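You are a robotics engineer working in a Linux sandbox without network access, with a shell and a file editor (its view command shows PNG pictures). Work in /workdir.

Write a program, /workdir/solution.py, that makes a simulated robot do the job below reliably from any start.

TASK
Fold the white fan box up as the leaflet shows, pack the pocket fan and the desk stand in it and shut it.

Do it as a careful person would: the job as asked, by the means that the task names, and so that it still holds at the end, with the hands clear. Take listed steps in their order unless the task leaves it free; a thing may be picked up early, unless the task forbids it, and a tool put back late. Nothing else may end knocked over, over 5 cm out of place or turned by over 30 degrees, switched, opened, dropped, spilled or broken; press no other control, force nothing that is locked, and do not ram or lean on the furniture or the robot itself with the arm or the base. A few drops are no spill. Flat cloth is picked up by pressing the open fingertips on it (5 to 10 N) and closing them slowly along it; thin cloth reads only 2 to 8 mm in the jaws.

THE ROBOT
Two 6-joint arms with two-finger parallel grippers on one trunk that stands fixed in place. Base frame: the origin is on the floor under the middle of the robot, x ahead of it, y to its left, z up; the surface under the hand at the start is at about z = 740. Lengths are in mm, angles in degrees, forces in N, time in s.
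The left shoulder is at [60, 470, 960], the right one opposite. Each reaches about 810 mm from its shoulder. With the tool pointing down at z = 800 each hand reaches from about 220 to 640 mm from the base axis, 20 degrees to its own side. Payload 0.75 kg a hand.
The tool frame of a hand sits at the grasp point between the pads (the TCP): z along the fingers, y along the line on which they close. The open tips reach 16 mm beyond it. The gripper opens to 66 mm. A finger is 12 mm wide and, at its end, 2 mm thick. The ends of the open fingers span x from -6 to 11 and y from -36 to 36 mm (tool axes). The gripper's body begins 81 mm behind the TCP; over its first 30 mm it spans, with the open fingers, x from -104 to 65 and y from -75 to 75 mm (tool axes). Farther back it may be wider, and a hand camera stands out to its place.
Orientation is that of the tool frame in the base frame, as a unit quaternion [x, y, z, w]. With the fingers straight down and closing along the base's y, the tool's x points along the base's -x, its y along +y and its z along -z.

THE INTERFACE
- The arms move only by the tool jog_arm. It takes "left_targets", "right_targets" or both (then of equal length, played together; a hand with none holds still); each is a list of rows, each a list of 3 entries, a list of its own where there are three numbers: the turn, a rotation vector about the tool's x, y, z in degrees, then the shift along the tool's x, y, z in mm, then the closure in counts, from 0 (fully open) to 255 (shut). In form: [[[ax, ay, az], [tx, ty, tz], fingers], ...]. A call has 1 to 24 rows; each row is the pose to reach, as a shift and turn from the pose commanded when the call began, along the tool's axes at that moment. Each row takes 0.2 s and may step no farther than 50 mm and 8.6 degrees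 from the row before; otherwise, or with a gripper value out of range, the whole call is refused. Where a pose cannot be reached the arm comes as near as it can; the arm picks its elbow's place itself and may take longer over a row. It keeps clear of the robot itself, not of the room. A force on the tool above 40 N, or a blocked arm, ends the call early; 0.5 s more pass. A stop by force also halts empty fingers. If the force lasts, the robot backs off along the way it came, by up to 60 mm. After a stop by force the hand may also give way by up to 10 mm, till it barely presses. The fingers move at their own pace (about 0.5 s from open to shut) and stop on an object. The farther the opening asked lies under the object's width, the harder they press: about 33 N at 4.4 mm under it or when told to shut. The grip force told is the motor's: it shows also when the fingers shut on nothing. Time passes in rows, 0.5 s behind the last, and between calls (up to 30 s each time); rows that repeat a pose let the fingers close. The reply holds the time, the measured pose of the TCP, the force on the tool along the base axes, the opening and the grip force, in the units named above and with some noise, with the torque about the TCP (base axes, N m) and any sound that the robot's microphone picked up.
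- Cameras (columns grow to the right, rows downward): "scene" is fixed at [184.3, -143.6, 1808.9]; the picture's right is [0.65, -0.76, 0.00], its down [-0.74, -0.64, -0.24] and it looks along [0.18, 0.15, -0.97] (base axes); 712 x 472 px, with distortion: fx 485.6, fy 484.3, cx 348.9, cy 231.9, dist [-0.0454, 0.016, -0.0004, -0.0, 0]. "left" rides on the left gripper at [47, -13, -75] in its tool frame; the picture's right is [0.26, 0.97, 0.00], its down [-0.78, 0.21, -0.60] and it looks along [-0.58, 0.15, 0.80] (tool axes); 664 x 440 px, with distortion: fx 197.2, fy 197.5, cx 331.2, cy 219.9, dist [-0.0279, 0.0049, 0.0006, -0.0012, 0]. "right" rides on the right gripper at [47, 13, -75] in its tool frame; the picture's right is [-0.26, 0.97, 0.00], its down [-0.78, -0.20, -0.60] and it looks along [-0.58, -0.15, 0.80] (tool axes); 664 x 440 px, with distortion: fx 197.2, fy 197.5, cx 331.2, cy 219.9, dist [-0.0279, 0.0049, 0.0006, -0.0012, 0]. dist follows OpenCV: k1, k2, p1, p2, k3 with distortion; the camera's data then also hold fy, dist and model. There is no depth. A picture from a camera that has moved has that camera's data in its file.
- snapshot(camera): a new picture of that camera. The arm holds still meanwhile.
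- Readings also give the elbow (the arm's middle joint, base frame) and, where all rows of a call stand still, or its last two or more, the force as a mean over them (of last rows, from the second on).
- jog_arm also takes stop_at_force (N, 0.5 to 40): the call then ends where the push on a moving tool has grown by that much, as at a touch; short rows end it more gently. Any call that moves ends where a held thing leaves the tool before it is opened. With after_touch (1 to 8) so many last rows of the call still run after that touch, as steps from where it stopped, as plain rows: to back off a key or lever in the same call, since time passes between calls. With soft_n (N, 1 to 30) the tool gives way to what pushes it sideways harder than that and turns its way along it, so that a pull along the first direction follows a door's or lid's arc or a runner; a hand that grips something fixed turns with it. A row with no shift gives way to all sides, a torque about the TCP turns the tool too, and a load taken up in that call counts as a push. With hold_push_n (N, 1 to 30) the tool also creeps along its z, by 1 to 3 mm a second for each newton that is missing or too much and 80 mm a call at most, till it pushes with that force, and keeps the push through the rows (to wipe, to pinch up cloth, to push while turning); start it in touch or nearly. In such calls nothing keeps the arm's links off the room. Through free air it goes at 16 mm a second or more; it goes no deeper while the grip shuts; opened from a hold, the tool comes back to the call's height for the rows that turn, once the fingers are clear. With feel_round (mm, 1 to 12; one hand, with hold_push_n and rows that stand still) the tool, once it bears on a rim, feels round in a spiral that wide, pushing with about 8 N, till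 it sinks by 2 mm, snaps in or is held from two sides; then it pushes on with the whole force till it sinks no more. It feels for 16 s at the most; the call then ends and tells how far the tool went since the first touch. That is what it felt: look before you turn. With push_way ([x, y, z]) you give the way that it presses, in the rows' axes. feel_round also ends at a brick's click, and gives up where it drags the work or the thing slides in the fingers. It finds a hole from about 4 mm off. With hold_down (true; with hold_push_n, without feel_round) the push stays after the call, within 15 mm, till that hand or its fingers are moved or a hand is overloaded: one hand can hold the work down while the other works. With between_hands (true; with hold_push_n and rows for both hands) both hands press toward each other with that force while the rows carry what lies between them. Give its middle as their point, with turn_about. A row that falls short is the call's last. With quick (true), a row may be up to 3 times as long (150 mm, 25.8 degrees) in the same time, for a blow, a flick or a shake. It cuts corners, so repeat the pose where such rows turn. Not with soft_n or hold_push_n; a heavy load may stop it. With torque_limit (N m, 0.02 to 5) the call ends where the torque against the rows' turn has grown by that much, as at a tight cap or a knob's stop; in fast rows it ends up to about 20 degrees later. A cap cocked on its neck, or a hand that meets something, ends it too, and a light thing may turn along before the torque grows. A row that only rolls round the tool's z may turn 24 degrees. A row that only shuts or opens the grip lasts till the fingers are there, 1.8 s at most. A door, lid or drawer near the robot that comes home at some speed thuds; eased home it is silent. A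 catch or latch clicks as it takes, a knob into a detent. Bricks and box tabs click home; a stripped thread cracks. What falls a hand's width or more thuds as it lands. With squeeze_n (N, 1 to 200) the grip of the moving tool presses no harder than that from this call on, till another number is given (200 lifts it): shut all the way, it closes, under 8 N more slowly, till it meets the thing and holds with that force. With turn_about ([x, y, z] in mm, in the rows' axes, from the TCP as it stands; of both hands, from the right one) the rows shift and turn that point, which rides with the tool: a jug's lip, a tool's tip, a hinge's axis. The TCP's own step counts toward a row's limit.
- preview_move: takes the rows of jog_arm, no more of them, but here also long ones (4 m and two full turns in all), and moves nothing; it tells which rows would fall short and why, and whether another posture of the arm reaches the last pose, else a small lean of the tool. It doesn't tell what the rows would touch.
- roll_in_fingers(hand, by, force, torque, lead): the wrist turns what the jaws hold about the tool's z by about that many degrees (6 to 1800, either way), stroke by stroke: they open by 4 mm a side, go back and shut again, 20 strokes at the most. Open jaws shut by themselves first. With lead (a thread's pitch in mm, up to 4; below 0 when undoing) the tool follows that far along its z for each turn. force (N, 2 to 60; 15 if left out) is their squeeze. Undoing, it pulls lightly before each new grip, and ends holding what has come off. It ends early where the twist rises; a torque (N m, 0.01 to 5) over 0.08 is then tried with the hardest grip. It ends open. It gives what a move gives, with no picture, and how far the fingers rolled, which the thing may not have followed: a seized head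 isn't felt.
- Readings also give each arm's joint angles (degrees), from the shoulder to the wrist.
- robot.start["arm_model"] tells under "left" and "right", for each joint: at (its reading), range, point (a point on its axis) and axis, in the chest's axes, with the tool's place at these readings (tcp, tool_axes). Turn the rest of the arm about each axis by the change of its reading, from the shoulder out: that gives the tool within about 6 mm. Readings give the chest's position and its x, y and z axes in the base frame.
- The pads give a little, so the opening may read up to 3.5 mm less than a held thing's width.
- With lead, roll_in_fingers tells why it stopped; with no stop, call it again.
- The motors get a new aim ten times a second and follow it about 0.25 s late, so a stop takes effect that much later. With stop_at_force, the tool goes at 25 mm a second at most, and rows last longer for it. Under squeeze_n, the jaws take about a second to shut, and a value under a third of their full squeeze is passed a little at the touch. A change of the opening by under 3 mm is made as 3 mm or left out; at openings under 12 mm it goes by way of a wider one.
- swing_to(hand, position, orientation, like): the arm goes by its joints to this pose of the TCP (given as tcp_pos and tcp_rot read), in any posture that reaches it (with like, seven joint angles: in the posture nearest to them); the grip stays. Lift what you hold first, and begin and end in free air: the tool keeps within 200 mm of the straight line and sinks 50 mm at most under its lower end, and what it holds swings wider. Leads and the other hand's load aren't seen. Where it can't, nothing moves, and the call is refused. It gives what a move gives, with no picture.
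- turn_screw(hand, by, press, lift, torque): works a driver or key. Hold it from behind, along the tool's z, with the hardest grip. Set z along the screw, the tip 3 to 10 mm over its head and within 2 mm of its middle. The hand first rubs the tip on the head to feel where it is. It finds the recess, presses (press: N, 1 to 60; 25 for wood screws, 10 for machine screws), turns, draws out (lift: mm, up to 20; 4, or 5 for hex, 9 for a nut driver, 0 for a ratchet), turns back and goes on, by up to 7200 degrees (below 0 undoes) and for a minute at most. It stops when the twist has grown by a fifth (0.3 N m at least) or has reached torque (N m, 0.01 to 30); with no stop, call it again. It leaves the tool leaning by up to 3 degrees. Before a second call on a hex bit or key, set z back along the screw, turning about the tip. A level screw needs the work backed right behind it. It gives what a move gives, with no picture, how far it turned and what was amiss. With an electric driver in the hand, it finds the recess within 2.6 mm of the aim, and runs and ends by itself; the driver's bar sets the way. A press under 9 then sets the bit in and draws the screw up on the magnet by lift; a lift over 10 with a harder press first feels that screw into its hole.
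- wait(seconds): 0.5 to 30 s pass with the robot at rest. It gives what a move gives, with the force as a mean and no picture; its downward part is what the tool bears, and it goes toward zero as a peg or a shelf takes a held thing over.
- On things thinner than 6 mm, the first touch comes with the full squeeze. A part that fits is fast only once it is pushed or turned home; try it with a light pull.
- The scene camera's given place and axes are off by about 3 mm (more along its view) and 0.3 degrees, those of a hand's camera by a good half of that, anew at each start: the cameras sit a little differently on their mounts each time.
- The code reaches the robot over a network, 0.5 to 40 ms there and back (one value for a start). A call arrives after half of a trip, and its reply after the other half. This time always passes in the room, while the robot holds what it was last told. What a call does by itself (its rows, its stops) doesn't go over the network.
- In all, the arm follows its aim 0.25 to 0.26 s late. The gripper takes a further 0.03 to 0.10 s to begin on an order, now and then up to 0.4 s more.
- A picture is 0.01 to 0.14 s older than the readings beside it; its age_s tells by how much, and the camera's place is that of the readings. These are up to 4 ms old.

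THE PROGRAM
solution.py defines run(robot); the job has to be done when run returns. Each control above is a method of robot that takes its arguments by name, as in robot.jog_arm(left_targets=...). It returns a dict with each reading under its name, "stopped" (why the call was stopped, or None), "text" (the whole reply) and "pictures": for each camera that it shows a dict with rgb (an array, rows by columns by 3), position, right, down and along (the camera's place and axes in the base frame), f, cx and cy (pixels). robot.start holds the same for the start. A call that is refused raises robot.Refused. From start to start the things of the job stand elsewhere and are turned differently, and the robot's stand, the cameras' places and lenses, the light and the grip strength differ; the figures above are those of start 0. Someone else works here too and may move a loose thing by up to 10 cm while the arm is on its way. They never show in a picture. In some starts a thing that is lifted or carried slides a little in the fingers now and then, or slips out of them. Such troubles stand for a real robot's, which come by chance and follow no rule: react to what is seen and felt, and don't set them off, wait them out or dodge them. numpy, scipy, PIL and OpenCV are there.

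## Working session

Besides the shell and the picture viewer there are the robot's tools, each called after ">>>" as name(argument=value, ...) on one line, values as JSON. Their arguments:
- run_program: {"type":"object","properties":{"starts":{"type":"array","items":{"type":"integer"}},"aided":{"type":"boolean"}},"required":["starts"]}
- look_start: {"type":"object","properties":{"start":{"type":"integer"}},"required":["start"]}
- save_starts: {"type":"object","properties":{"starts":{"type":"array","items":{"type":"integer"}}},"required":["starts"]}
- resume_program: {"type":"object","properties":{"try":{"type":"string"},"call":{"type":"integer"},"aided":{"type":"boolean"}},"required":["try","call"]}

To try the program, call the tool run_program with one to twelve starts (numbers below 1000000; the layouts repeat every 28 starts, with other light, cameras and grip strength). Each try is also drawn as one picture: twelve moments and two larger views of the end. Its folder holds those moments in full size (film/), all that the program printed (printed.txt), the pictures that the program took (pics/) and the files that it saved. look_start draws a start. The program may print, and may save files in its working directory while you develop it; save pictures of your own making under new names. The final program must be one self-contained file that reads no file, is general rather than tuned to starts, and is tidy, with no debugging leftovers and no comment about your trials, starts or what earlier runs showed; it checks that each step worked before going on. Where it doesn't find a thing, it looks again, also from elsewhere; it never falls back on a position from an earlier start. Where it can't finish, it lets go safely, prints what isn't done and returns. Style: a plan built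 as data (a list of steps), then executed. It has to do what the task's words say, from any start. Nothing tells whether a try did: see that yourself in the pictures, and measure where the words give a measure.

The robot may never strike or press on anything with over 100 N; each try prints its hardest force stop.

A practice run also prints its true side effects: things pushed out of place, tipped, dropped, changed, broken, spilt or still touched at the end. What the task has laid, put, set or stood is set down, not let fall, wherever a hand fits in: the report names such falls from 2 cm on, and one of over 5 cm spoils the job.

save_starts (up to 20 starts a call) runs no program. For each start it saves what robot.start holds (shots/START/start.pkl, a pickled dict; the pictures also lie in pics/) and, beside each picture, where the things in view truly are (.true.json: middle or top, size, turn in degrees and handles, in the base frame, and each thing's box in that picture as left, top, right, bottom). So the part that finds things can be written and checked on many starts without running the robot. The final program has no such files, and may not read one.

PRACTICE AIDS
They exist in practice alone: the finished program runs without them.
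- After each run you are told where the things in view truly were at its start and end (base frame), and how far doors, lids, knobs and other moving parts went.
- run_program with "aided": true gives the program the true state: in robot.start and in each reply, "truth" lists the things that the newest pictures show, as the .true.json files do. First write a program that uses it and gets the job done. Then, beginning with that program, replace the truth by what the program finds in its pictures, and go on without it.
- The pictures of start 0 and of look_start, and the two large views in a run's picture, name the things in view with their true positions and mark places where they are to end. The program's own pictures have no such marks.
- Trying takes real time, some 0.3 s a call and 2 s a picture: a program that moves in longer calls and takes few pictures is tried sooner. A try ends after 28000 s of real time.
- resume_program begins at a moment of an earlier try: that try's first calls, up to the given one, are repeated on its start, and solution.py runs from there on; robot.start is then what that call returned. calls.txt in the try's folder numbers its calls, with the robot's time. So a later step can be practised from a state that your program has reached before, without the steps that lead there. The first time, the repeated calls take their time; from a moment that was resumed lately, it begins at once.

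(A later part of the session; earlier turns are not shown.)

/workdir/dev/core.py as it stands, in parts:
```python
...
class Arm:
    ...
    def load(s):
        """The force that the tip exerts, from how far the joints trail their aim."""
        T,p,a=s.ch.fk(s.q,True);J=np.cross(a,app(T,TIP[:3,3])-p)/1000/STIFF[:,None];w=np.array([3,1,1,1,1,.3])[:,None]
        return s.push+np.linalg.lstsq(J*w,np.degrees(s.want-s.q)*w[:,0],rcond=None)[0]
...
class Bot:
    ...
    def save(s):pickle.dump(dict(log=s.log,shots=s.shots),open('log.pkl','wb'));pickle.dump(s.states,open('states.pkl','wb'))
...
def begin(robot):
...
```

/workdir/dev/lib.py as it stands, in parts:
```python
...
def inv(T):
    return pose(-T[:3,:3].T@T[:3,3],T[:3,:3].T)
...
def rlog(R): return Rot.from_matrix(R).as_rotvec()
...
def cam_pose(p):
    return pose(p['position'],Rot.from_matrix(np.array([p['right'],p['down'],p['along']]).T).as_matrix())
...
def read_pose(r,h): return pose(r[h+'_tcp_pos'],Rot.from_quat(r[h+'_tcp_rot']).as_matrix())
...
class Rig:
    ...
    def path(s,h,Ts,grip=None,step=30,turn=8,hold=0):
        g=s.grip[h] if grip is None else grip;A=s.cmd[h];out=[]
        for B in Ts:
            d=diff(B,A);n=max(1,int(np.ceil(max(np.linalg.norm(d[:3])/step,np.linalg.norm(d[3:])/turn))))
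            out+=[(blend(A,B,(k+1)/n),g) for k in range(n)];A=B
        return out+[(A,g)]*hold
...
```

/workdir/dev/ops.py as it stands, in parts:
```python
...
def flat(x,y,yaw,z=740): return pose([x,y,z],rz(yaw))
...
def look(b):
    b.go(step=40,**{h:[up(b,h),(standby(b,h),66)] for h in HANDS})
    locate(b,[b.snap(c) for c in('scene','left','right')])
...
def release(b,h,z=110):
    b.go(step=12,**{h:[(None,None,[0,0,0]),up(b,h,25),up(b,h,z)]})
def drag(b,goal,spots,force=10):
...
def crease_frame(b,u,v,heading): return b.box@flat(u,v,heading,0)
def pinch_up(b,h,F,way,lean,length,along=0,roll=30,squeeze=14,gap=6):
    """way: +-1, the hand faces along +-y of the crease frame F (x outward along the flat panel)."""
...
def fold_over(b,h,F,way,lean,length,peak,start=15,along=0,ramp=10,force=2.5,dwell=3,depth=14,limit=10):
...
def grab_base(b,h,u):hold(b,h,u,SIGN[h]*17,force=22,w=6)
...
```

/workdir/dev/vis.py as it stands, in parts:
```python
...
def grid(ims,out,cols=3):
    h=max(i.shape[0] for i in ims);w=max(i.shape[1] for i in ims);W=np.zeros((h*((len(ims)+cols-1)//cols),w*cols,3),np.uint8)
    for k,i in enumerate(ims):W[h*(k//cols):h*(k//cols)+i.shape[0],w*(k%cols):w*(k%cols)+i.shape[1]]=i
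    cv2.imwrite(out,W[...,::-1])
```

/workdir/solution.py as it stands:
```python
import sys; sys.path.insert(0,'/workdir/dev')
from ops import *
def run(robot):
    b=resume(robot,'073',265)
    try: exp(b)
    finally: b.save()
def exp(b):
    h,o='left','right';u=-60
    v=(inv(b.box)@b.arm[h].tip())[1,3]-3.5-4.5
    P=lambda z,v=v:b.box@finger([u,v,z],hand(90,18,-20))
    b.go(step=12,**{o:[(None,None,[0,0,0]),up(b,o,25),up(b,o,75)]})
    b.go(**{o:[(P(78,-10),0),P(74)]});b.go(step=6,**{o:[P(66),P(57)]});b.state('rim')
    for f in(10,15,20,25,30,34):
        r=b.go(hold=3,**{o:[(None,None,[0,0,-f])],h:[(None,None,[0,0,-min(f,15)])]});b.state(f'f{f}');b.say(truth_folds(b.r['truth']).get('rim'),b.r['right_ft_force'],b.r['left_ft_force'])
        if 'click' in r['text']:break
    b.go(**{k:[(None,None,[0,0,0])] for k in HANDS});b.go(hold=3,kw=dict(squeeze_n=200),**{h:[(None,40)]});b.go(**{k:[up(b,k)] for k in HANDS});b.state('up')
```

```bash
cd /workdir; for r in 032 033 035 036 042 045 050 051 052 053 054 061 063 064 068 069 070; do echo "#== $r"; sed -n '/^def exp/,$p' runs/${r}_start21/solution.py | cut -c1-260; grep -h 'resume(' runs/${r}_start21/solution.py; done
```

```text
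#== 032
def exp(b):
    drag(b,flat(368,10,-4),dict(left=(0,165),right=(0,-265)));look(b)
    b.go(left=[b.box@pose([30,150,110],hand(0))])
    pinch_up(b,'left',crease_frame(b,0,123.9,90),-1,0,51.6,along=-30,x0=-2.5)
    b.go(left=[b.box@pose([30,150,110],hand(0))]);locate(b,[b.snap('right'),b.snap('scene')])
    hold(b,'right',-40,-12,lean=30,force=22,w=20)
    roll_front(b,'left')
    press_rim(b,'right')
    b.go(kw=dict(squeeze_n=30),hold=3,left=[(None,0)]);b.state('shut')
    b.snap('right');b.snap('scene')
    b=resume(robot,'027',177)
#== 033
def exp(b):
    grab_base(b,'right',-45)
    fold_over(b,'left',crease_frame(b,126.5,0,0),-1,25,53.2,153,along=35,ramp=6,start=8,dwell=10)
    rest(b,'left');release(b,'right');look(b)
    drag(b,flat(418,60,-10),dict(left=(0,165),right=(0,-265)));look(b)
    pinch_up(b,'left',crease_frame(b,-126.5,0,180),1,0,53.2,along=-45);look(b)
    grab_base(b,'right',45)
    fold_over(b,'left',crease_frame(b,-126.5,0,180),1,15,53.2,158,along=-35,ramp=6,start=8,dwell=10)
    rest(b,'left');release(b,'right');look(b)
    drag(b,flat(370,25,-3),dict(left=(0,165),right=(0,-265)));look(b)
    for h,sv in(('left',1),('right',-1)):
        for su in(1,-1):
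            grab_base(b,OTHER[h],-su*45)
            fold_ear(b,h,su,sv,154)
            if sv<0:nudge(b,h,su)
            rest(b,h);release(b,OTHER[h],40)
        look(b)
    b=resume(robot,'020',58)
#== 035
def exp(b):
    grab_base(b,'right',-45)
    fold_over(b,'left',crease_frame(b,126.5,0,0),-1,30,53.2,152,along=35,ramp=6,start=8,dwell=10)
    release(b,'right');look(b)
    drag(b,flat(420,15,-10),SP);look(b)
    pinch_up(b,'left',crease_frame(b,-126.5,0,180),1,0,53.2,along=-45);look(b)
    grab_base(b,'right',45)
    fold_over(b,'left',crease_frame(b,-126.5,0,180),1,15,53.2,152,along=-35,ramp=6,start=8,dwell=10)
    release(b,'right');look(b)
    drag(b,flat(372,15,-6),SP);look(b)
    for h,sv in(('left',1),('right',-1)):
        for su in(1,-1):
            grab_base(b,OTHER[h],-45*su);fold_ear(b,h,su,sv,152);rest(b,h);release(b,OTHER[h])
        look(b)
    b=resume(robot,'020',58)
#== 036
def exp(b):
    drag(b,flat(428,15,-10),SP);look(b)
    grab_base(b,'right',45)
    fold_over(b,'left',crease_frame(b,-126.5,0,180),1,15,53.2,150,along=-35,ramp=6,start=8,dwell=10,limit=9)
    release(b,'right');look(b)
    drag(b,flat(385,15,-4),SP);look(b)
    for h,sv in(('left',1),('right',-1)):
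        for su in(1,-1):
            grab_base(b,OTHER[h],-45*su);fold_ear(b,h,su,sv,152,t0=-30 if su>0 else -15);rest(b,h);release(b,OTHER[h])
        look(b)
    b=resume(robot,'035',97)
#== 042
def exp(b):
    grab_base(b,'right',-45);nudge(b,'left',1);rest(b,'left');release(b,'right')
    grab_base(b,'right',45);nudge(b,'left',-1);rest(b,'left');release(b,'right');look(b)
    b.go(left=[b.box@pose([-30,150,110],hand(0))])
    pinch_up(b,'left',crease_frame(b,0,123.9,90),-1,0,51.6,along=30,x0=-2,roll=30)
    b.go(left=[b.box@pose([-30,150,110],hand(0))]);rest(b,'left');look(b)
    hold(b,'right',-40,-12,lean=38,force=22,w=6)
    b.go(left=[b.box@pose([45,190,110],hand(0))])
    roll_front(b,'left');close_front(b,'left')
    b.go(left=[(None,None,[0,0,-10])]);b.state('down','l')
    b.go(left=[(None,None,[0,0,0])])
    b.go(hold=3,left=[(None,40)]);b.state('open','l')
    b.go(left=[up(b,'left')]);b.state('up','l');b.snap('left')
    b=resume(robot,'036',188)
#== 045
def exp(b):
    h='left'
    def st(s):f=truth_folds(b.r['truth']);b.state(s,'l',0);b.say('   ',f.get('front'),f.get('rim'),f.get('inner'),b.r['left_grip_width'],b.r['left_gripper_force'])
    for sq in(16,10,7):
        b.go(kw=dict(squeeze_n=sq),hold=6,left=[(None,0)]);st(f'sq{sq}')
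    for f in(8,16,24):
        b.go(hold=3,left=[(None,None,[0,0,-f])]);st(f'f{f}')
    b.go(left=[(None,None,[0,0,0])])
    for sq in(5,3):
        b.go(kw=dict(squeeze_n=sq),hold=6,left=[(None,0)]);st(f'sq{sq}')
    b.go(hold=3,left=[(None,40)]);st('open')
    b.go(left=[up(b,'left')]);st('up');b.snap('left')
    b=resume(robot,'041',253)
#== 050
def exp(b):
    a=b.arm['right'];a.want=a.q.copy();a.way=np.zeros(6);a.push=np.zeros(3);a.cmd=a.order(a.q,a.way,a.push)
    release(b,'right');b.swing('right',standby(b,'right'));look(b)
    drag(b,flat(412,35,-4),dict(left=(0,10),right=(0,-220)));look(b)
    hold(b,'left',0,0,lean=15,force=22,w=40)
    for F,way,L in(((122,-191,0),1,45),((-122,-191,180),-1,45),((0,-235.2,-90),1,44.5)):
        Fr=crease_frame(b,*F);pinch_up(b,'right',Fr,way,15,L,roll=30);fold_over(b,'right',Fr,way,15,L,172,dwell=4,limit=8)
        b.go(right=[up(b,'right')]);b.snap('scene')
    b=resume(robot,'045',264)
#== 051
def exp(b):
    release(b,'left')
    drag(b,flat(425,35,2),dict(left=(0,10),right=(0,-200)));look(b)
    hold(b,'left',0,0,lean=15,force=22,w=40)
    panel(b,(-122,-191,180),-1,45)
    panel(b,(0,-235.2,-90),1,44.5)
    b=resume(robot,'050',298)
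#== 052
def exp(b):
    panel(b,(-122,-191,180),-1,45)
    b=resume(robot,'051',351)
#== 053
def exp(b):
    panel(b,(-122,-191,180),-1,45)
    panel(b,(0,-235.2,-90),1,44.5)
    release(b,'left');look(b)
    b=resume(robot,'051',331)
#== 054
def exp(b):
    hold(b,'left',0,5,lean=20,force=18,w=40)
    raise_back(b,'right');release(b,'left');b.snap('scene')
    hold_rim(b,'left');shut(b,'right',truth_folds(b.r['truth'])['back'])
    b=resume(robot,'053',379)
#== 061
def exp(b):
    T={t['name']:t for t in b.r['truth']};true_box(b);a=29
    carry(b,'right',*T['desk stand']['centre'][:2],20,5,46,-86,-7);b.snap('scene');true_box(b)
    hold_rim(b,'left');shut(b,'right',a)
    b=resume(robot,'060',403)
#== 063
def exp(b):
    T=b.arm['right'].tip(b.arm['right'].want)
    b.go(left=[b.box@finger([25,100,100],hand(-90,50))])
    for k in range(5):b.take(robot_wait(b,30))
    b.go(right=[(None,None,[0,0,0])]);b.state('0','r')
    for z in(8,12,16,22,30,40,55,75):
        b.go(step=4,hold=2,right=[pose([0,-z*z/200,z])@T]);b.state(f'{z}','r');b.say({k:v for k,v in truth_folds(b.r['truth']).items() if k in('lid','back','flap')})
    b.go(right=[b.box@pose([-45,-180,190],hand(90,50))]);b.state('free')
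def robot_wait(b,t):return b.robot.wait(seconds=t)
    b=resume(robot,'062',428)
#== 064
def exp(b):
    Fr=crease_frame(b,0,-235.2,-90);ok,Fr=pinch_up(b,'right',Fr,1,15,44.5,roll=34);fold_over(b,'right',Fr,1,15,44.5,112,dwell=4,limit=12)
    b.go(right=[up(b,'right')]);release(b,'left');look(b);true_box(b)
    drag(b,flat(385,-10,0),dict(left=(0,10),right=(0,-170)));look(b);true_box(b)
    T={t['name']:t for t in b.r['truth']}
    hold(b,'left',50,5,lean=20,force=18,w=20)
    raise_back(b,'right',lean=35);release(b,'left');b.go(right=[PARK['right']]);b.snap('scene');true_box(b);a=truth_folds(b.r['truth'])['back']
    f=T['pocket fan'];c=app(flat(*f['centre'][:2],f['yaw']),[12,0,0]);fa=wrap(f['yaw']+20,90)-20;s=np.cos(np.radians(fa-f['yaw']))
    carry(b,'left',*c[:2],fa,7,30,28+12*s,-7,lean=18);b.go(left=[PARK['left']])
    carry(b,'right',*T['desk stand']['centre'][:2],20,5,46,-86,-7);b.snap('scene');true_box(b);b.keep();b.state('end')
    b=resume(robot,'053',351)
#== 068
def exp(b):
    true_box(b);hold_rim(b,'left',u=-10,lean=50);shut1(b,22);shut2(b)
    b=resume(robot,'064',422)
#== 069
def exp(b):
    true_box(b);hold_rim(b,'left',u=-10,lean=50);shut1(b,22);shut2(b)
    b=resume(robot,'064',422)
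#== 070
def exp(b):
    b.go(left=[b.box@pose([40,150,110],hand(0))])
    fold_over(b,'left',crease_frame(b,0,123.9,90),-1,5,51.6,116,start=12,along=-40,dwell=4,limit=10)
    lift_front(b,'left');roll_front(b,'left')
    b.go(hold=7,kw=dict(squeeze_n=28),left=[(None,0)]);b.state('shut','l')
    b=resume(robot,'042',227)
```

```bash
cd /workdir; cat > solution.py <<'E'
import sys; sys.path.insert(0,'/workdir/dev')
from ops import *
def run(robot):
    b=begin(robot)
    try: exp(b)
    finally: b.save()
def exp(b):
    drag(b,flat(335,65,-8),dict(left=(0,150),right=(0,-220)));look(b)
    Fr=crease_frame(b,126.5,0,0)
    pinch_up(b,'left',Fr,-1,25,53.2,along=35);look(b)
    grab_base(b,'right',-45)
    fold_over(b,'left',crease_frame(b,126.5,0,0),-1,30,53.2,140,along=35,ramp=6,start=8,dwell=4)
    release(b,'right');look(b)
E

```

```text
(no output)
```

>>> run_program(starts=[22,3,5,16], aided=true)

```text
start 22: the program ran to its end; ended at 111 s after 71 calls; force stops 0; side effects: none; picture: runs/079_start22/film.png
truly, at the start (base frame, mm): white fan box middle [445.0, 54.0, 741.0], turned 167.0 degrees; pocket fan middle [448.0, 418.0, 751.0], turned 18.0 degrees; white fan box inside top [445.0, 53.0, 743.0], turned 167.0 degrees; desk stand middle [614.0, -264.0, 748.0], turned 168.0 degrees; white fan box right lid wing middle [268.0, -89.0, 741.0], turned to 0.0 degrees (shut 90.0, open 0.0); white fan box lid middle [406.0, -118.0, 741.0], turned to -0.0 degrees (shut 90.0, open 0.0); white fan box back wall middle [425.0, -34.0, 741.0], turned to -0.0 degrees (shut 90.0, open 0.0); white fan box right back ear middle [276.0, 0.0, 741.0], turned to 0.0 degrees (shut 90.0, open 0.0); white fan box lid flap middle [388.0,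 -197.0, 741.0], turned to -0.0 degrees (shut 90.0, open 0.0); white fan box right side middle [296.0, 88.0, 741.0], turned to 0.0 degrees (shut 90.0, open 0.0); white fan box right front ear middle [316.0, 176.0, 741.0], turned to -0.0 degrees (shut 90.0, open 0.0); white fan box left lid wing middle [544.0, -152.0, 741.0], turned to 0.0 degrees (shut 90.0, open 0.0); white fan box inner wall middle [479.0, 201.0, 741.0], turned to -0.0 degrees (shut 90.0, open 0.0); white fan box wall top middle [472.0, 172.0, 741.0], turned to -0.0 degrees (shut 90.0, open 0.0); white fan box left back ear middle [575.0, -67.0, 741.0], turned to 0.0 degrees (shut 90.0, open 0.0); white fan box front wall middle [466.0, 143.0, 741.0], turned to -0.0 degrees (shut 90.0, open 0.0)
truly, at the end (base frame, mm): white fan box middle [336.0, 69.0, 742.0], turned 177.0 degrees; pocket fan middle [448.0, 418.0, 751.0], turned 18.0 degrees; white fan box inside top [336.0, 67.0, 743.0], turned 177.0 degrees; desk stand middle [614.0, -264.0, 748.0], turned 168.0 degrees; white fan box inner wall middle [345.0, 219.0, 742.0], turned to 0.0 degrees (shut 90.0, open 0.0); white fan box lid middle [326.0, -107.0, 742.0], turned to -0.1 degrees (shut 90.0, open 0.0); white fan box wall top middle [343.0, 189.0, 742.0], turned to -0.1 degrees (shut 90.0, open 0.0); white fan box front wall middle [341.0, 160.0, 742.0], turned to 0.1 degrees (shut 90.0, open 0.0); white fan box lid flap middle [322.0, -188.0, 742.0], turned to 0.0 degrees (shut 90.0, open 0.0); white fan box back wall middle [331.0, -22.0, 742.0], turned to 0.0 degrees (shut 90.0, open 0.0); white fan box right lid wing middle [185.0, -102.0, 742.0], turned to 0.0 degrees (shut 90.0, open 0.0); white fan box left front ear middle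 [494.0, 150.0, 745.0], turned to -0.1 degrees (shut 90.0, open 0.0); white fan box left lid wing middle [468.0, -118.0, 742.0], turned to 0.0 degrees (shut 90.0, open 0.0); white fan box right back ear middle [178.0, -12.0, 742.0], turned to 0.0 degrees (shut 90.0, open 0.0); white fan box right front ear middle [188.0, 167.0, 741.0], turned to -0.0 degrees (shut 90.0, open 0.0); white fan box left back ear middle [484.0, -29.0, 745.0], turned to -0.1 degrees (shut 90.0, open 0.0)
truly, parts that move: white fan box right lid wing turns from 90 (shut) to 0 (open) degrees: 0 at the start, 0 to 0 on the way, 0 at the end; white fan box lid turns from 90 (shut) to 0 (open) degrees: -0 at the start, -0.1 to -0 on the way, -0.1 at the end; white fan box back wall turns from 90 (shut) to 0 (open) degrees: -0 at the start, -0 to 0.1 on the way, 0 at the end; white fan box right back ear turns from 90 (shut) to 0 (open) degrees: 0 at the start, 0 to 0 on the way, 0 at the end; white fan box lid flap turns from 90 (shut) to 0 (open) degrees: -0 at the start, -0 to -0 on the way, 0 at the end; white fan box right side turns from 90 (shut) to 0 (open) degrees: 0 at the start, 0 to 0 on the way, 0 at the end; white fan box right front ear turns from 90 (shut) to 0 (open) degrees: -0 at the start, -0 to -0 on the way, -0 at the end; white fan box left lid wing turns from 90 (shut) to 0 (open) degrees: 0 at the start, 0 to 0 on the way, 0 at the end

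start 3: the program ran to its end; ended at 108 s after 68 calls; force stops 0; side effects: none; picture: runs/079_start3/film.png
truly, at the start (base frame, mm): white fan box middle [313.0, -4.0, 741.0], turned 173.0 degrees; pocket fan middle [412.0, 351.0, 751.0], turned -97.0 degrees; white fan box inside top [313.0, -5.0, 743.0], turned 173.0 degrees; desk stand middle [410.0, -344.0, 748.0], turned -180.0 degrees; white fan box inner wall middle [331.0, 145.0, 741.0], turned to -0.0 degrees (shut 90.0, open 0.0); white fan box back wall middle [302.0, -94.0, 741.0], turned to -0.0 degrees (shut 90.0, open 0.0); white fan box wall top middle [328.0, 116.0, 741.0], turned to -0.0 degrees (shut 90.0, open 0.0); white fan box lid middle [291.0, -179.0, 741.0], turned to -0.0 degrees (shut 90.0, open 0.0); white fan box left front ear middle [476.0, 67.0, 741.0], turned to -0.0 degrees (shut 90.0, open 0.0); white fan box front wall middle [324.0, 86.0, 741.0], turned to -0.0 degrees (shut 90.0, open 0.0); white fan box left back ear middle [454.0, -112.0, 741.0], turned to 0.0 degrees (shut 90.0, open 0.0); white fan box left lid wing middle [432.0, -199.0, 741.0], turned to 0.0 degrees (shut 90.0, open 0.0); white fan box lid flap middle [282.0, -259.0, 741.0], turned to -0.0 degrees (shut 90.0, open 0.0); white fan box left side middle [465.0, -22.0, 741.0], turned to 0.0 degrees (shut 90.0, open 0.0); leaflet middle [662.0, -98.0, 873.0], turned -91.0 degrees
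truly, at the end (base frame, mm): white fan box middle [333.0, 71.0, 742.0], turned 174.0 degrees; pocket fan middle [412.0, 351.0, 751.0], turned -97.0 degrees; white fan box inside top [332.0, 69.0, 743.0], turned 174.0 degrees; desk stand middle [410.0, -344.0, 748.0], turned -180.0 degrees; white fan box lid middle [314.0, -104.0, 741.0], turned to -0.0 degrees (shut 90.0, open 0.0); white fan box inner wall middle [349.0, 220.0, 742.0], turned to 0.0 degrees (shut 90.0, open 0.0); white fan box wall top middle [345.0, 191.0, 742.0], turned to -0.0 degrees (shut 90.0, open 0.0); white fan box front wall middle [342.0, 161.0, 742.0], turned to 0.0 degrees (shut 90.0, open 0.0); white fan box back wall middle [323.0, -19.0, 742.0], turned to 0.0 degrees (shut 90.0, open 0.0); white fan box lid flap middle [305.0, -185.0, 742.0], turned to 0.1 degrees (shut 90.0, open 0.0); white fan box left front ear middle [473.0, 147.0, 768.0], turned to -0.8 degrees (shut 90.0, open 0.0); white fan box left back ear middle [454.0, -32.0, 768.0], turned to -0.7 degrees (shut 90.0, open 0.0); white fan box right lid wing middle [173.0, -92.0, 742.0], turned to 0.1 degrees (shut 90.0, open 0.0); white fan box left lid wing middle [454.0, -122.0, 742.0], turned to 0.0 degrees (shut 90.0, open 0.0); white fan box right back ear middle [171.0, -2.0, 742.0], turned to 0.0 degrees (shut 90.0, open 0.0); white fan box right front ear middle [190.0, 177.0, 742.0], turned to 0.0 degrees (shut 90.0, open 0.0)
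truly, parts that move: white fan box inner wall turns from 90 (shut) to 0 (open) degrees: -0 at the start, -0 to -0 on the way, 0 at the end; white fan box back wall turns from 90 (shut) to 0 (open) degrees: -0 at the start, -0 to -0 on the way, 0 at the end; white fan box wall top turns from 90 (shut) to 0 (open) degrees: -0 at the start, -0 to -0 on the way, -0 at the end; white fan box lid turns from 90 (shut) to 0 (open) degrees: -0 at the start, -0 to -0 on the way, -0 at the end; white fan box left front ear turns from 90 (shut) to 0 (open) degrees: -0 at the start, -7.2 to -0 on the way, -0.8 at the end; white fan box front wall turns from 90 (shut) to 0 (open) degrees: -0 at the start, -0 to 0.1 on the way, 0 at the end; white fan box left back ear turns from 90 (shut) to 0 (open) degrees: 0 at the start, -7.2 to 0 on the way, -0.7 at the end; white fan box left lid wing turns from 90 (shut) to 0 (open) degrees: 0 at the start, 0 to 0 on the way, 0 at the end

start 5: the program ran to its end; ended at 110 s after 71 calls; force stops 0; side effects: none; picture: runs/079_start5/film.png
truly, at the start (base frame, mm): white fan box middle [393.0, 70.0, 741.0], turned 172.0 degrees; pocket fan middle [554.0, 352.0, 751.0], turned 129.0 degrees; white fan box inside top [393.0, 69.0, 743.0], turned 172.0 degrees; desk stand middle [405.0, -326.0, 748.0], turned -73.0 degrees; white fan box inner wall middle [413.0, 219.0, 741.0], turned to -0.0 degrees (shut 90.0, open 0.0); white fan box wall top middle [409.0, 190.0, 741.0], turned to -0.0 degrees (shut 90.0, open 0.0); white fan box front wall middle [405.0, 160.0, 741.0], turned to -0.0 degrees (shut 90.0, open 0.0); white fan box lid middle [370.0, -104.0, 741.0], turned to -0.0 degrees (shut 90.0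, open 0.0); white fan box lid flap middle [359.0, -185.0, 741.0], turned to -0.0 degrees (shut 90.0, open 0.0); white fan box right lid wing middle [229.0, -89.0, 741.0], turned to 0.0 degrees (shut 90.0, open 0.0); white fan box right front ear middle [253.0, 180.0, 741.0], turned to -0.0 degrees (shut 90.0, open 0.0); white fan box back wall middle [381.0, -20.0, 741.0], turned to -0.0 degrees (shut 90.0, open 0.0); white fan box right back ear middle [229.0, 1.0, 741.0], turned to 0.0 degrees (shut 90.0, open 0.0); white fan box left front ear middle [556.0, 139.0, 741.0], turned to -0.0 degrees (shut 90.0, open 0.0); white fan box left lid wing middle [510.0, -126.0, 741.0], turned to 0.0 degrees (shut 90.0, open 0.0); white fan box right side middle [241.0, 90.0, 741.0], turned to 0.0 degrees (shut 90.0, open 0.0)
truly, at the end (base frame, mm): white fan box middle [337.0, 66.0, 742.0], turned 173.0 degrees; pocket fan middle [554.0, 352.0, 751.0], turned 129.0 degrees; white fan box inside top [337.0, 65.0, 743.0], turned 173.0 degrees; desk stand middle [405.0, -326.0, 748.0], turned -73.0 degrees; white fan box lid middle [317.0, -109.0, 742.0], turned to -0.0 degrees (shut 90.0, open 0.0); white fan box inner wall middle [355.0, 215.0, 742.0], turned to 0.0 degrees (shut 90.0, open 0.0); white fan box wall top middle [351.0, 186.0, 742.0], turned to -0.0 degrees (shut 90.0, open 0.0); white fan box front wall middle [348.0, 157.0, 742.0], turned to 0.0 degrees (shut 90.0, open 0.0); white fan box back wall middle [327.0, -24.0, 742.0], turned to -0.0 degrees (shut 90.0, open 0.0); white fan box lid flap middle [308.0, -189.0, 742.0], turned to 0.0 degrees (shut 90.0, open 0.0); white fan box left front ear middle [478.0, 141.0, 768.0], turned to -0.5 degrees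 (shut 90.0, open 0.0); white fan box left back ear middle [457.0, -38.0, 768.0], turned to -0.5 degrees (shut 90.0, open 0.0); white fan box right lid wing middle [176.0, -95.0, 742.0], turned to 0.0 degrees (shut 90.0, open 0.0); white fan box left lid wing middle [457.0, -128.0, 742.0], turned to 0.0 degrees (shut 90.0, open 0.0); white fan box right back ear middle [175.0, -5.0, 742.0], turned to 0.0 degrees (shut 90.0, open 0.0); white fan box right front ear middle [196.0, 174.0, 742.0], turned to 0.0 degrees (shut 90.0, open 0.0)
truly, parts that move: white fan box inner wall turns from 90 (shut) to 0 (open) degrees: -0 at the start, -0 to -0 on the way, 0 at the end; white fan box wall top turns from 90 (shut) to 0 (open) degrees: -0 at the start, -0 to -0 on the way, -0 at the end; white fan box front wall turns from 90 (shut) to 0 (open) degrees: -0 at the start, -0 to -0 on the way, 0 at the end; white fan box lid turns from 90 (shut) to 0 (open) degrees: -0 at the start, -0 to -0 on the way, -0 at the end; white fan box lid flap turns from 90 (shut) to 0 (open) degrees: -0 at the start, -0 to -0 on the way, 0 at the end; white fan box right lid wing turns from 90 (shut) to 0 (open) degrees: 0 at the start, 0 to 0 on the way, 0 at the end; white fan box right front ear turns from 90 (shut) to 0 (open) degrees: -0 at the start, -0 to -0 on the way, 0 at the end; white fan box back wall turns from 90 (shut) to 0 (open) degrees: -0 at the start, -0 to -0 on the way, -0 at the end

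start 16: the program ran to its end; ended at 113 s after 70 calls; force stops 0; side effects: none; picture: runs/079_start16/film.png
truly, at the start (base frame, mm): white fan box middle [391.0, -114.0, 741.0], turned -171.0 degrees; pocket fan middle [446.0, 211.0, 751.0], turned -7.0 degrees; white fan box inside top [391.0, -115.0, 743.0], turned -171.0 degrees; desk stand middle [584.0, -444.0, 748.0], turned 8.0 degrees; white fan box lid flap middle [429.0, -368.0, 741.0], turned to -0.0 degrees (shut 90.0, open 0.0); white fan box lid middle [417.0, -288.0, 741.0], turned to -0.0 degrees (shut 90.0, open 0.0); white fan box inner wall middle [369.0, 35.0, 741.0], turned to -0.0 degrees (shut 90.0, open 0.0); white fan box wall top middle [373.0, 6.0, 741.0], turned to -0.0 degrees (shut 90.0, open 0.0); white fan box right front ear middle [226.0, -47.0, 741.0], turned to -0.0 degrees (shut 90.0, open 0.0); white fan box front wall middle [377.0, -24.0, 741.0], turned to -0.0 degrees (shut 90.0, open 0.0); white fan box left lid wing middle [557.0, -270.0, 741.0], turned to 0.0 degrees (shut 90.0, open 0.0); white fan box back wall middle [404.0, -203.0, 741.0], turned to -0.0 degrees (shut 90.0, open 0.0); white fan box right lid wing middle [277.0, -312.0, 741.0], turned to 0.0 degrees (shut 90.0, open 0.0); white fan box right side middle [239.0, -136.0, 741.0], turned to 0.0 degrees (shut 90.0, open 0.0); white fan box left back ear middle [555.0, -180.0, 741.0], turned to 0.0 degrees (shut 90.0, open 0.0); white fan box right back ear middle [253.0, -225.0, 741.0], turned to 0.0 degrees (shut 90.0, open 0.0)
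truly, at the end (base frame, mm): white fan box middle [345.0, 57.0, 742.0], turned 177.0 degrees; pocket fan middle [446.0, 255.0, 751.0], turned -22.0 degrees; white fan box inside top [345.0, 56.0, 743.0], turned 177.0 degrees; desk stand middle [584.0, -444.0, 748.0], turned 8.0 degrees; white fan box lid middle [336.0, -119.0, 742.0], turned to -0.0 degrees (shut 90.0, open 0.0); white fan box inner wall middle [352.0, 207.0, 742.0], turned to 0.0 degrees (shut 90.0, open 0.0); white fan box wall top middle [351.0, 178.0, 742.0], turned to 0.0 degrees (shut 90.0, open 0.0); white fan box lid flap middle [332.0, -200.0, 742.0], turned to 0.1 degrees (shut 90.0, open 0.0); white fan box back wall middle [341.0, -33.0, 742.0], turned to 0.0 degrees (shut 90.0, open 0.0); white fan box front wall middle [350.0, 148.0, 742.0], turned to 0.0 degrees (shut 90.0, open 0.0); white fan box right lid wing middle [195.0, -115.0, 742.0], turned to 0.1 degrees (shut 90.0, open 0.0); white fan box left lid wing middle [477.0, -129.0, 742.0], turned to 0.1 degrees (shut 90.0, open 0.0); white fan box left front ear middle [502.0, 140.0, 746.0], turned to 0.0 degrees (shut 90.0, open 0.0); white fan box left back ear middle [493.0, -40.0, 746.0], turned to 0.0 degrees (shut 90.0, open 0.0); white fan box right back ear middle [188.0, -25.0, 742.0], turned to 0.0 degrees (shut 90.0, open 0.0); white fan box right front ear middle [197.0, 155.0, 742.0], turned to 0.0 degrees (shut 90.0, open 0.0)
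truly, parts that move: white fan box lid flap turns from 90 (shut) to 0 (open) degrees: -0 at the start, -0 to 0.1 on the way, 0.1 at the end; white fan box lid turns from 90 (shut) to 0 (open) degrees: -0 at the start, -0 to -0 on the way, -0 at the end; white fan box inner wall turns from 90 (shut) to 0 (open) degrees: -0 at the start, -0 to -0 on the way, 0 at the end; white fan box wall top turns from 90 (shut) to 0 (open) degrees: -0 at the start, -0 to -0 on the way, 0 at the end; white fan box right front ear turns from 90 (shut) to 0 (open) degrees: -0 at the start, -0 to -0 on the way, 0 at the end; white fan box front wall turns from 90 (shut) to 0 (open) degrees: -0 at the start, -0 to 0.1 on the way, 0 at the end; white fan box left lid wing turns from 90 (shut) to 0 (open) degrees: 0 at the start, 0 to 0.1 on the way, 0.1 at the end; white fan box back wall turns from 90 (shut) to 0 (open) degrees: -0 at the start, -0 to -0 on the way, 0 at the end
```

```bash
cd /workdir; for s in 22 3 5 16; do echo == $s; cut -c1-230 runs/079_start$s/out.txt | grep -v MARK; done
```

```text
== 22
29 cal 13 13 [0.6 1.7 2.6 1.8 0.9 2.4 0.9 1.  1.3 1.4 1.  0.8 0.8] [-3.2  2.6  0.8] [-1.  -0.6  0.2  2.3  1.7 -1.4  1.8 -1.7  1.2 -0.2  0.  -0. ] [ 0.5  0.   0.1  0.8 -1.2 -0.8 -2.5  0.   5.3 -0.1  0.1  0.1]
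29 box err [-2.5  3.3  0.   0.   0.   0.8]
31 hold l:-0.7,144.0,6.2 e-0.7,-0.1,2.3 w20 F2.9,-1.2,-14.1 r:-1.8,-216.3,3.5 e-1.8,-2.2,-0.3 w20 F2.0,2.2,-11.9 
32 dragged l:-128.3,132.4,5.3 e-3.4,4.7,1.5 w21 F-5.3,-7.9,-20.2 r:-101.2,-235.2,3.7 e-1.9,-5.6,-0.2 w21 F-9.1,5.3,-17.3 | 347,64,742 y-9
38 locate 3 3 [ 7.3  0.9 -0.1] res [0.9 1.8 1.5] box [343.6  64.8] -8.4 | 347,64,742 y-9
44 down l:154.9,29.3,7.8 e2.1,-0.3,3.9 w65 F1.3,-1.7,-9.5 | 347,64,742 y-9
45 edge l:155.9,28.7,7.5 e3.1,-0.9,3.6 w55 F-4.3,0.1,-7.7 | 349,64,742 y-9
47 sq l:158.5,29.1,7.0 e2.5,-0.5,2.8 w50 F-0.4,-0.4,-21.8 | 349,64,742 y-9
49 held l:149.6,33.0,18.8 e-1.4,3.5,0.1 w43 F7.5,-8.1,-27.0 | 347,64,742 y-9
51 free l:152.8,28.4,72.8 e-0.6,-1.1,0.3 w66 F-0.6,1.0,0.3 | 338,63,742 y-7
55 locate 3 3 [-7.1 -2.4  1.9] res [0.8 3.1 1.7] box [336.2  63.4] -6.5 | 338,63,742 y-7
57 hold r:-45.0,-10.6,6.4 e0.0,1.2,0.6 w5 F-0.3,-2.3,-20.8 
60 60 l:137.4,41.2,45.5 e15.2,11.4,8.1 w66 F-10.8,-6.4,-5.9 | 335,68,748 y-4 tilt8 Fs=6
61 peak l:61.2,29.7,31.3 e-3.7,-0.1,-2.8 w66 F-1.0,1.1,-0.5 | 336,69,741 y-3 Fs=8
63 held l:61.7,29.8,32.4 e-3.2,0.0,-1.7 w66 F1.3,-0.0,-0.2 | 336,69,741 y-3
65 held l:62.6,29.4,33.4 e-2.2,-0.4,-0.7 w66 F1.5,-0.0,-0.0 | 336,69,741 y-3
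66 free l:119.0,28.2,89.7 e-1.3,-1.6,0.1 w66 F0.0,1.0,-0.0 | 336,69,741 y-3
71 locate 3 3 [-2.8  6.5  4. ] res [0.4 6.6 2. ] box [334.2  70.2] -2.5 | 336,69,742 y-3
== 3
29 cal 13 13 [0.8 1.2 2.1 1.3 1.4 1.2 0.8 1.2 1.4 1.  1.6 0.9 2. ] [ 4.2 -0.7 -0.2] [ 0.3 -0.4  0.3  0.2 -2.1 -0.6  1.   0.4  1.8 -0.1  0.   0. ] [ 1.   0.2  0.1 -3.  -1.3  1.9  1.7 -2.   1.3  0.1  0.1  0.1]
29 box err [ 4.1 -1.2  0.   0.   0.  -0.2]
31 hold l:-1.0,145.9,4.9 e-1.0,1.8,1.1 w20 F1.9,-2.9,-14.6 r:-0.8,-217.2,3.6 e-0.8,-3.1,-0.3 w20 F0.7,3.8,-13.7 
32 dragged l:10.6,226.1,4.9 e-1.7,2.9,1.0 w20 F6.4,7.0,-15.4 r:12.1,-133.1,3.5 e5.4,1.8,-0.3 w20 F-5.2,7.2,-4.6 | 335,70,742 y-7
38 locate 3 3 [3.9 2.6 0.8] res [1.1 1.4 1.6] box [339.5  67.9] -7.2 | 335,70,742 y-7
41 down l:155.6,28.6,7.1 e2.8,-1.0,3.2 w66 F-2.3,1.0,-6.8 | 336,70,742 y-7
42 edge l:155.6,27.8,7.3 e2.8,-1.8,3.4 w56 F-6.1,1.9,-6.2 | 338,69,742 y-8
44 sq l:156.8,28.0,6.9 e1.2,-1.6,2.8 w54 F0.4,0.2,-21.0 | 339,69,742 y-8
46 held l:150.4,31.3,21.0 e-0.2,1.8,2.1 w50 F2.7,-4.1,-25.3 | 337,69,742 y-7 Fs=32
48 free l:153.1,27.7,72.7 e0.4,-1.9,0.2 w66 F-2.3,2.7,2.5 | 332,69,742 y-6 Fs=14
52 locate 3 3 [-2.7 -1.5  0.8] res [6.9 1.6 2. ] box [336.6  66.7] -6.4 | 332,69,742 y-6
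54 hold r:-44.9,-10.3,6.7 e0.1,1.5,0.9 w6 F-0.8,-3.4,-20.6 
57 60 l:125.6,33.1,40.0 e3.3,3.3,2.6 w66 F-6.6,-1.9,-2.6 | 333,71,741 y-6 Fs=54
58 peak l:69.8,33.9,37.2 e5.0,4.1,3.1 w66 F-3.6,-3.4,-5.9 | 333,71,741 y-6 Fs=134
60 held l:68.8,34.4,36.0 e3.9,4.6,1.9 w66 F-6.3,-2.6,-7.3 | 333,71,741 y-6 Fbe=-5 Ffe=-5 Fs=137
62 held l:67.8,34.5,35.2 e3.0,4.7,1.1 w66 F-6.6,-2.9,-8.4 | 333,71,741 y-6 Fbe=-7 Ffe=-7
63 free l:121.0,28.2,88.0 e0.7,-1.6,-1.6 w66 F-3.6,3.4,3.1 | 333,71,741 y-6 Fbe=-1 Ffe=-1 Fs=80
68 locate 3 3 [1.  2.1 0.1] res [27.3  2.4  2. ] box [337.8  68.7] -6.2 | 333,71,742 y-6
== 5
29 cal 13 13 [1.5 2.8 2.6 2.  1.  1.6 2.9 1.3 1.3 1.8 1.  1.4 0.9] [-2.6 -2.2  0.2] [-1.1 -0.4 -0.   3.9  1.3 -1.4  2.8 -0.3 -0.5 -0.  -0.  -0. ] [ 0.5 -0.2  0.7 -1.2 -0.3  0.7 -0.8 -0.8 -2.5 -0.   0.1  0.1]
29 box err [-2.9 -1.8  0.   0.   0.   0.2]
31 hold l:0.1,144.8,5.3 e0.1,0.7,1.5 w19 F1.9,-1.5,-13.4 r:-0.6,-215.4,3.2 e-0.6,-1.3,-0.6 w20 F0.3,1.0,-10.4 
32 dragged l:-60.4,136.1,5.3 e-2.3,3.3,1.5 w21 F-7.5,-7.7,-19.0 r:-64.3,-230.2,3.7 e-2.3,-4.8,-0.1 w20 F-7.9,4.9,-17.4 | 339,68,742 y-7
38 locate 3 3 [ 1.8 -0.4  0.6] res [1.6 2.7 1.2] box [336.1  64.3] -7.4 | 339,68,742 y-7
44 down l:155.7,28.5,6.7 e3.0,-1.1,2.8 w66 F-2.7,1.5,-5.9 | 339,68,742 y-8
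45 edge l:155.1,27.6,6.8 e2.3,-2.0,2.9 w56 F-5.2,1.5,-6.6 | 342,67,742 y-8
47 sq l:156.2,27.9,6.6 e1.0,-1.7,2.5 w54 F0.4,0.1,-21.3 | 342,67,742 y-8
49 held l:147.8,33.4,19.6 e-2.2,3.9,0.6 w50 F10.5,-10.5,-29.8 | 339,68,742 y-7 Fs=31
51 free l:152.6,28.2,74.5 e0.6,-1.4,2.0 w66 F-0.8,1.1,-0.0 | 338,66,742 y-7 Fs=13
55 locate 3 3 [-1.1 -1.6  0.7] res [9.8 3.  1.3] box [334.8  62.8] -6.7 | 338,66,742 y-7
57 hold r:-45.9,-10.6,6.7 e-0.9,1.2,0.9 w7 F-0.0,-1.9,-21.7 
60 60 l:125.2,30.7,40.4 e2.9,0.9,3.0 w66 F-5.5,-1.0,-1.5 | 338,67,741 y-7 Fs=54
61 peak l:67.9,31.5,38.5 e3.0,1.7,4.4 w66 F-0.9,-3.0,-6.7 | 338,67,741 y-7 Fs=134
63 held l:66.2,31.9,36.9 e1.3,2.1,2.8 w66 F-3.3,-1.8,-7.4 | 338,67,741 y-7 Fbe=-6 Ffe=-6 Fs=138
65 held l:65.5,32.1,36.1 e0.7,2.3,2.0 w66 F-4.0,-2.0,-8.4 | 338,67,741 y-7 Fbe=-9 Ffe=-9 Fs=139
66 free l:121.0,28.6,93.9 e0.8,-1.2,4.3 w66 F3.1,-2.3,-3.7 | 338,67,741 y-7 Fbe=-0 Ffe=-0 Fs=80
71 locate 3 3 [0.  0.5 0.1] res [1.3 3.7 1.8] box [334.8  63.3] -6.5 | 337,66,742 y-7
== 16
29 cal 13 13 [1.  2.  1.9 1.6 2.  2.3 1.6 1.7 3.1 2.7 2.  2.1 2.1] [-0.3  2.8  0.3] [-0.7 -0.1  0.6  0.7  0.6 -2.4  1.8 -1.3 -1.1 -0.1  0.1  0.1] [-0.5 -0.8  0.5  3.9 -1.2 -1.5 -3.2 -0.4  0.8 -0.2  0.1  0.1]
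29 box err [-0.7  2.7  0.   0.   0.   0.3]
31 hold l:-1.5,144.7,3.6 e-1.5,0.6,-0.3 w20 F1.0,-1.1,-10.8 r:-0.6,-216.6,7.0 e-0.6,-2.5,3.2 w20 F4.0,3.4,-19.1 
32 dragged l:11.0,335.4,2.9 e-1.9,6.9,-1.0 w20 F3.4,3.7,-15.0 r:-79.2,-21.6,5.4 e11.6,-7.2,1.5 w20 F-14.3,17.4,-10.4 | 350,57,742 y-5
38 locate 3 3 [9.8 2.2 2.1] res [1.6 2.  1.8] box [347.2  59. ] -4.5 | 349,57,742 y-5
44 down l:155.0,28.3,3.8 e2.2,-1.2,-0.1 w66 F-4.3,3.1,-3.4 | 349,57,742 y-5
45 edge l:154.6,27.8,4.0 e1.9,-1.8,0.1 w55 F-7.2,3.3,-3.7 | 352,57,742 y-5
47 sq l:154.1,28.3,3.2 e-0.6,-1.2,-1.0 w54 F-1.6,2.1,-17.9 | 351,57,742 y-5
49 held l:144.7,32.4,15.9 e-5.0,2.9,-2.9 w44 F9.1,-8.9,-26.9 | 348,58,742 y-4
51 free l:152.2,27.0,75.1 e0.2,-2.5,2.6 w66 F-0.6,1.4,-0.5 | 347,56,742 y-4 Fs=3
55 locate 3 3 [-2.1 -1.4  0.9] res [1.9 2.3 2. ] box [344.9  57.7] -3.6 | 347,56,742 y-4
57 hold r:-43.7,-11.1,7.5 e1.3,0.7,1.7 w5 F-0.9,-2.0,-21.9 
60 60 l:115.7,24.1,37.4 e-6.6,-5.7,0.0 w66 F-0.2,1.4,0.5 | 345,58,741 y-3 Fs=10
61 peak l:61.7,30.8,30.9 e-3.2,1.0,-3.2 w66 F-0.2,-0.4,-0.7 | 345,58,741 y-3
63 held l:64.2,29.5,35.1 e-0.7,-0.3,1.0 w66 F0.0,0.7,-0.6 | 345,58,741 y-3
64 held l:63.9,29.4,35.3 e-1.0,-0.5,1.2 w66 F0.3,0.7,-0.8 | 345,58,741 y-3
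65 free l:122.4,28.7,92.9 e2.1,-1.1,3.2 w66 F-0.7,0.4,-0.9 | 345,58,741 y-3
70 locate 3 3 [-2.5  1.4  1. ] res [3.2 1.7 3.1] box [342.5  59.3] -2.6 | 345,57,742 y-3
```

```bash
cd /workdir
ulimit -v 2500000; export OMP_NUM_THREADS=1; python3 - <<'E'
import sys; sys.path.insert(0,'dev')
from vis import *
ims=[]
for s,k in((22,1),(16,7)):
    L=pickle.load(open(f'runs/079_start{s}/log.pkl','rb'));v=L['shots'][k]
    print(v['cam'],v['n']);ims.append(v['pic']['rgb'])
L=pickle.load(open('runs/050_start21/log.pkl','rb'))
ims+=[v['pic']['rgb'] for v in L['shots'] if v['cam']!='scene'][:2]
grid(ims,'/tmp/m.png',2)
E
```

```text
left 5
right 18
```

View /tmp/m.png

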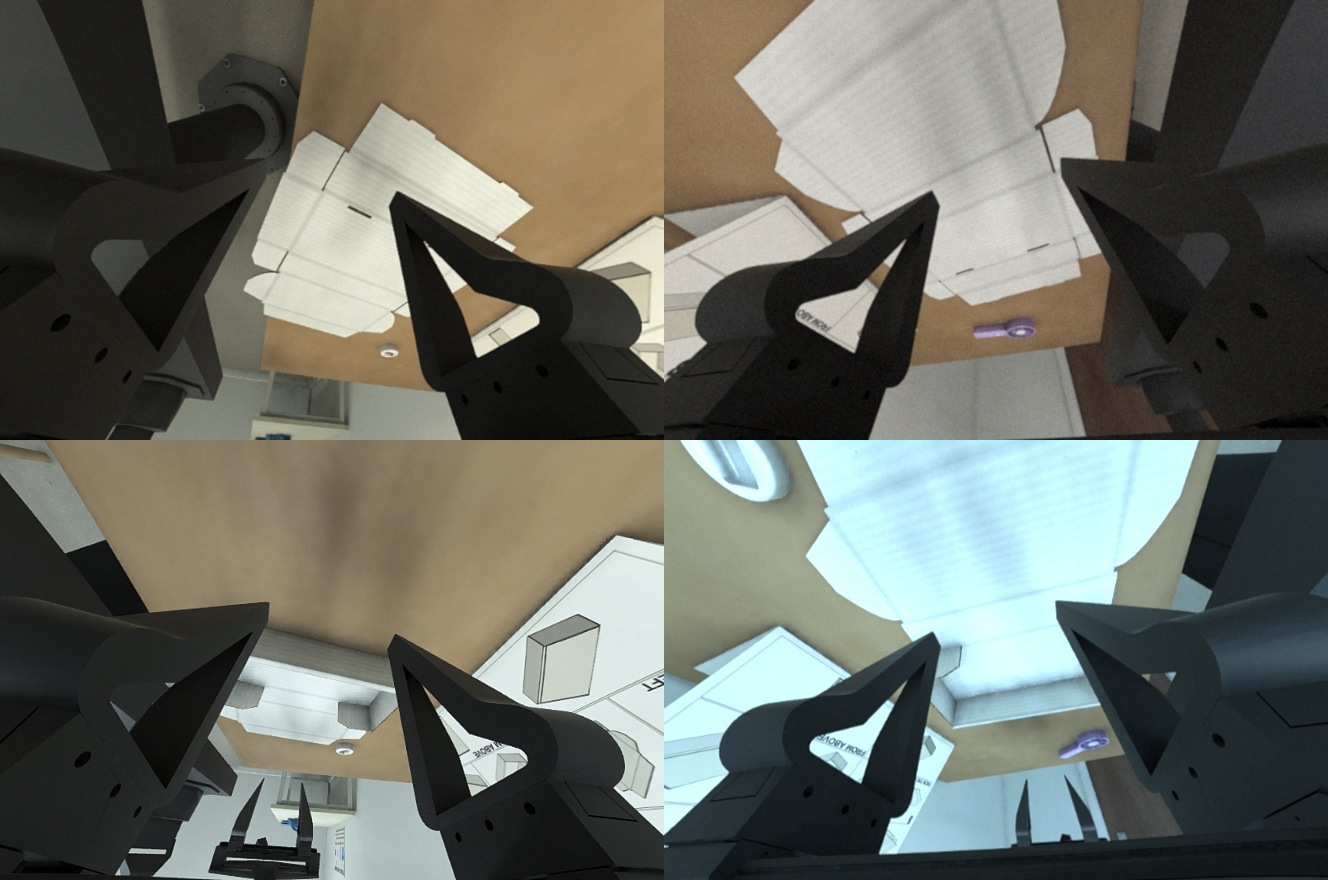

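```bash
cd /workdir; ulimit -v 2500000; export OMP_NUM_THREADS=1; python3 - <<'E'
import sys; sys.path.insert(0,'dev')
from vis import *
M=[]
for s in range(0,40):
    st=pickle.load(open(f'shots/{s}/start.pkl','rb'))
    for h in('left','right'):
        p=st['pictures'][h];m=inv(read_pose(st,h))@cam_pose(p)
        M.append([h=='left',*m[:3,3],*np.degrees(rlog(m[:3,:3])),p['f'],p['cx'],p['cy'],p['rgb'].shape[1],st[h+'_grip_width']])
M=np.array(M,float)
for k in(1,0):print(M[M[:,0]==k].mean(0),M[M[:,0]==k].std(0))
ims=[]
L=pickle.load(open(f'runs/079_start16/log.pkl','rb'))
for k in(1,3,8,9):
    v=L['shots'][k];p=v['pic'];im=cv2.resize(p['rgb'][130:300,200:470],None,fx=2.5,fy=2.5,interpolation=cv2.INTER_CUBIC)
    im=(255*(im/255.)**.6).astype(np.uint8)
    st=pickle.loads(pickle.load(open('runs/079_start16/states.pkl','rb'))[v['n']]) if 0 else None
    ims.append(im)
grid(ims,'/tmp/m.png',2)
E
```

```text
[  1.   47.3 -12.7 -75.7 -31.2 -24.   72.4 197.2 331.2 219.9 664.   66. ] [0.  0.8 0.8 0.2 0.1 0.1 0.1 0.  0.  0.  0.  0.1]
[  0.   46.9  12.6 -76.3 -25.6 -33.4 100.8 197.2 331.2 219.9 664.   66. ] [0.  1.  1.1 0.2 0.1 0.1 0.1 0.  0.  0.  0.  0.1]
```

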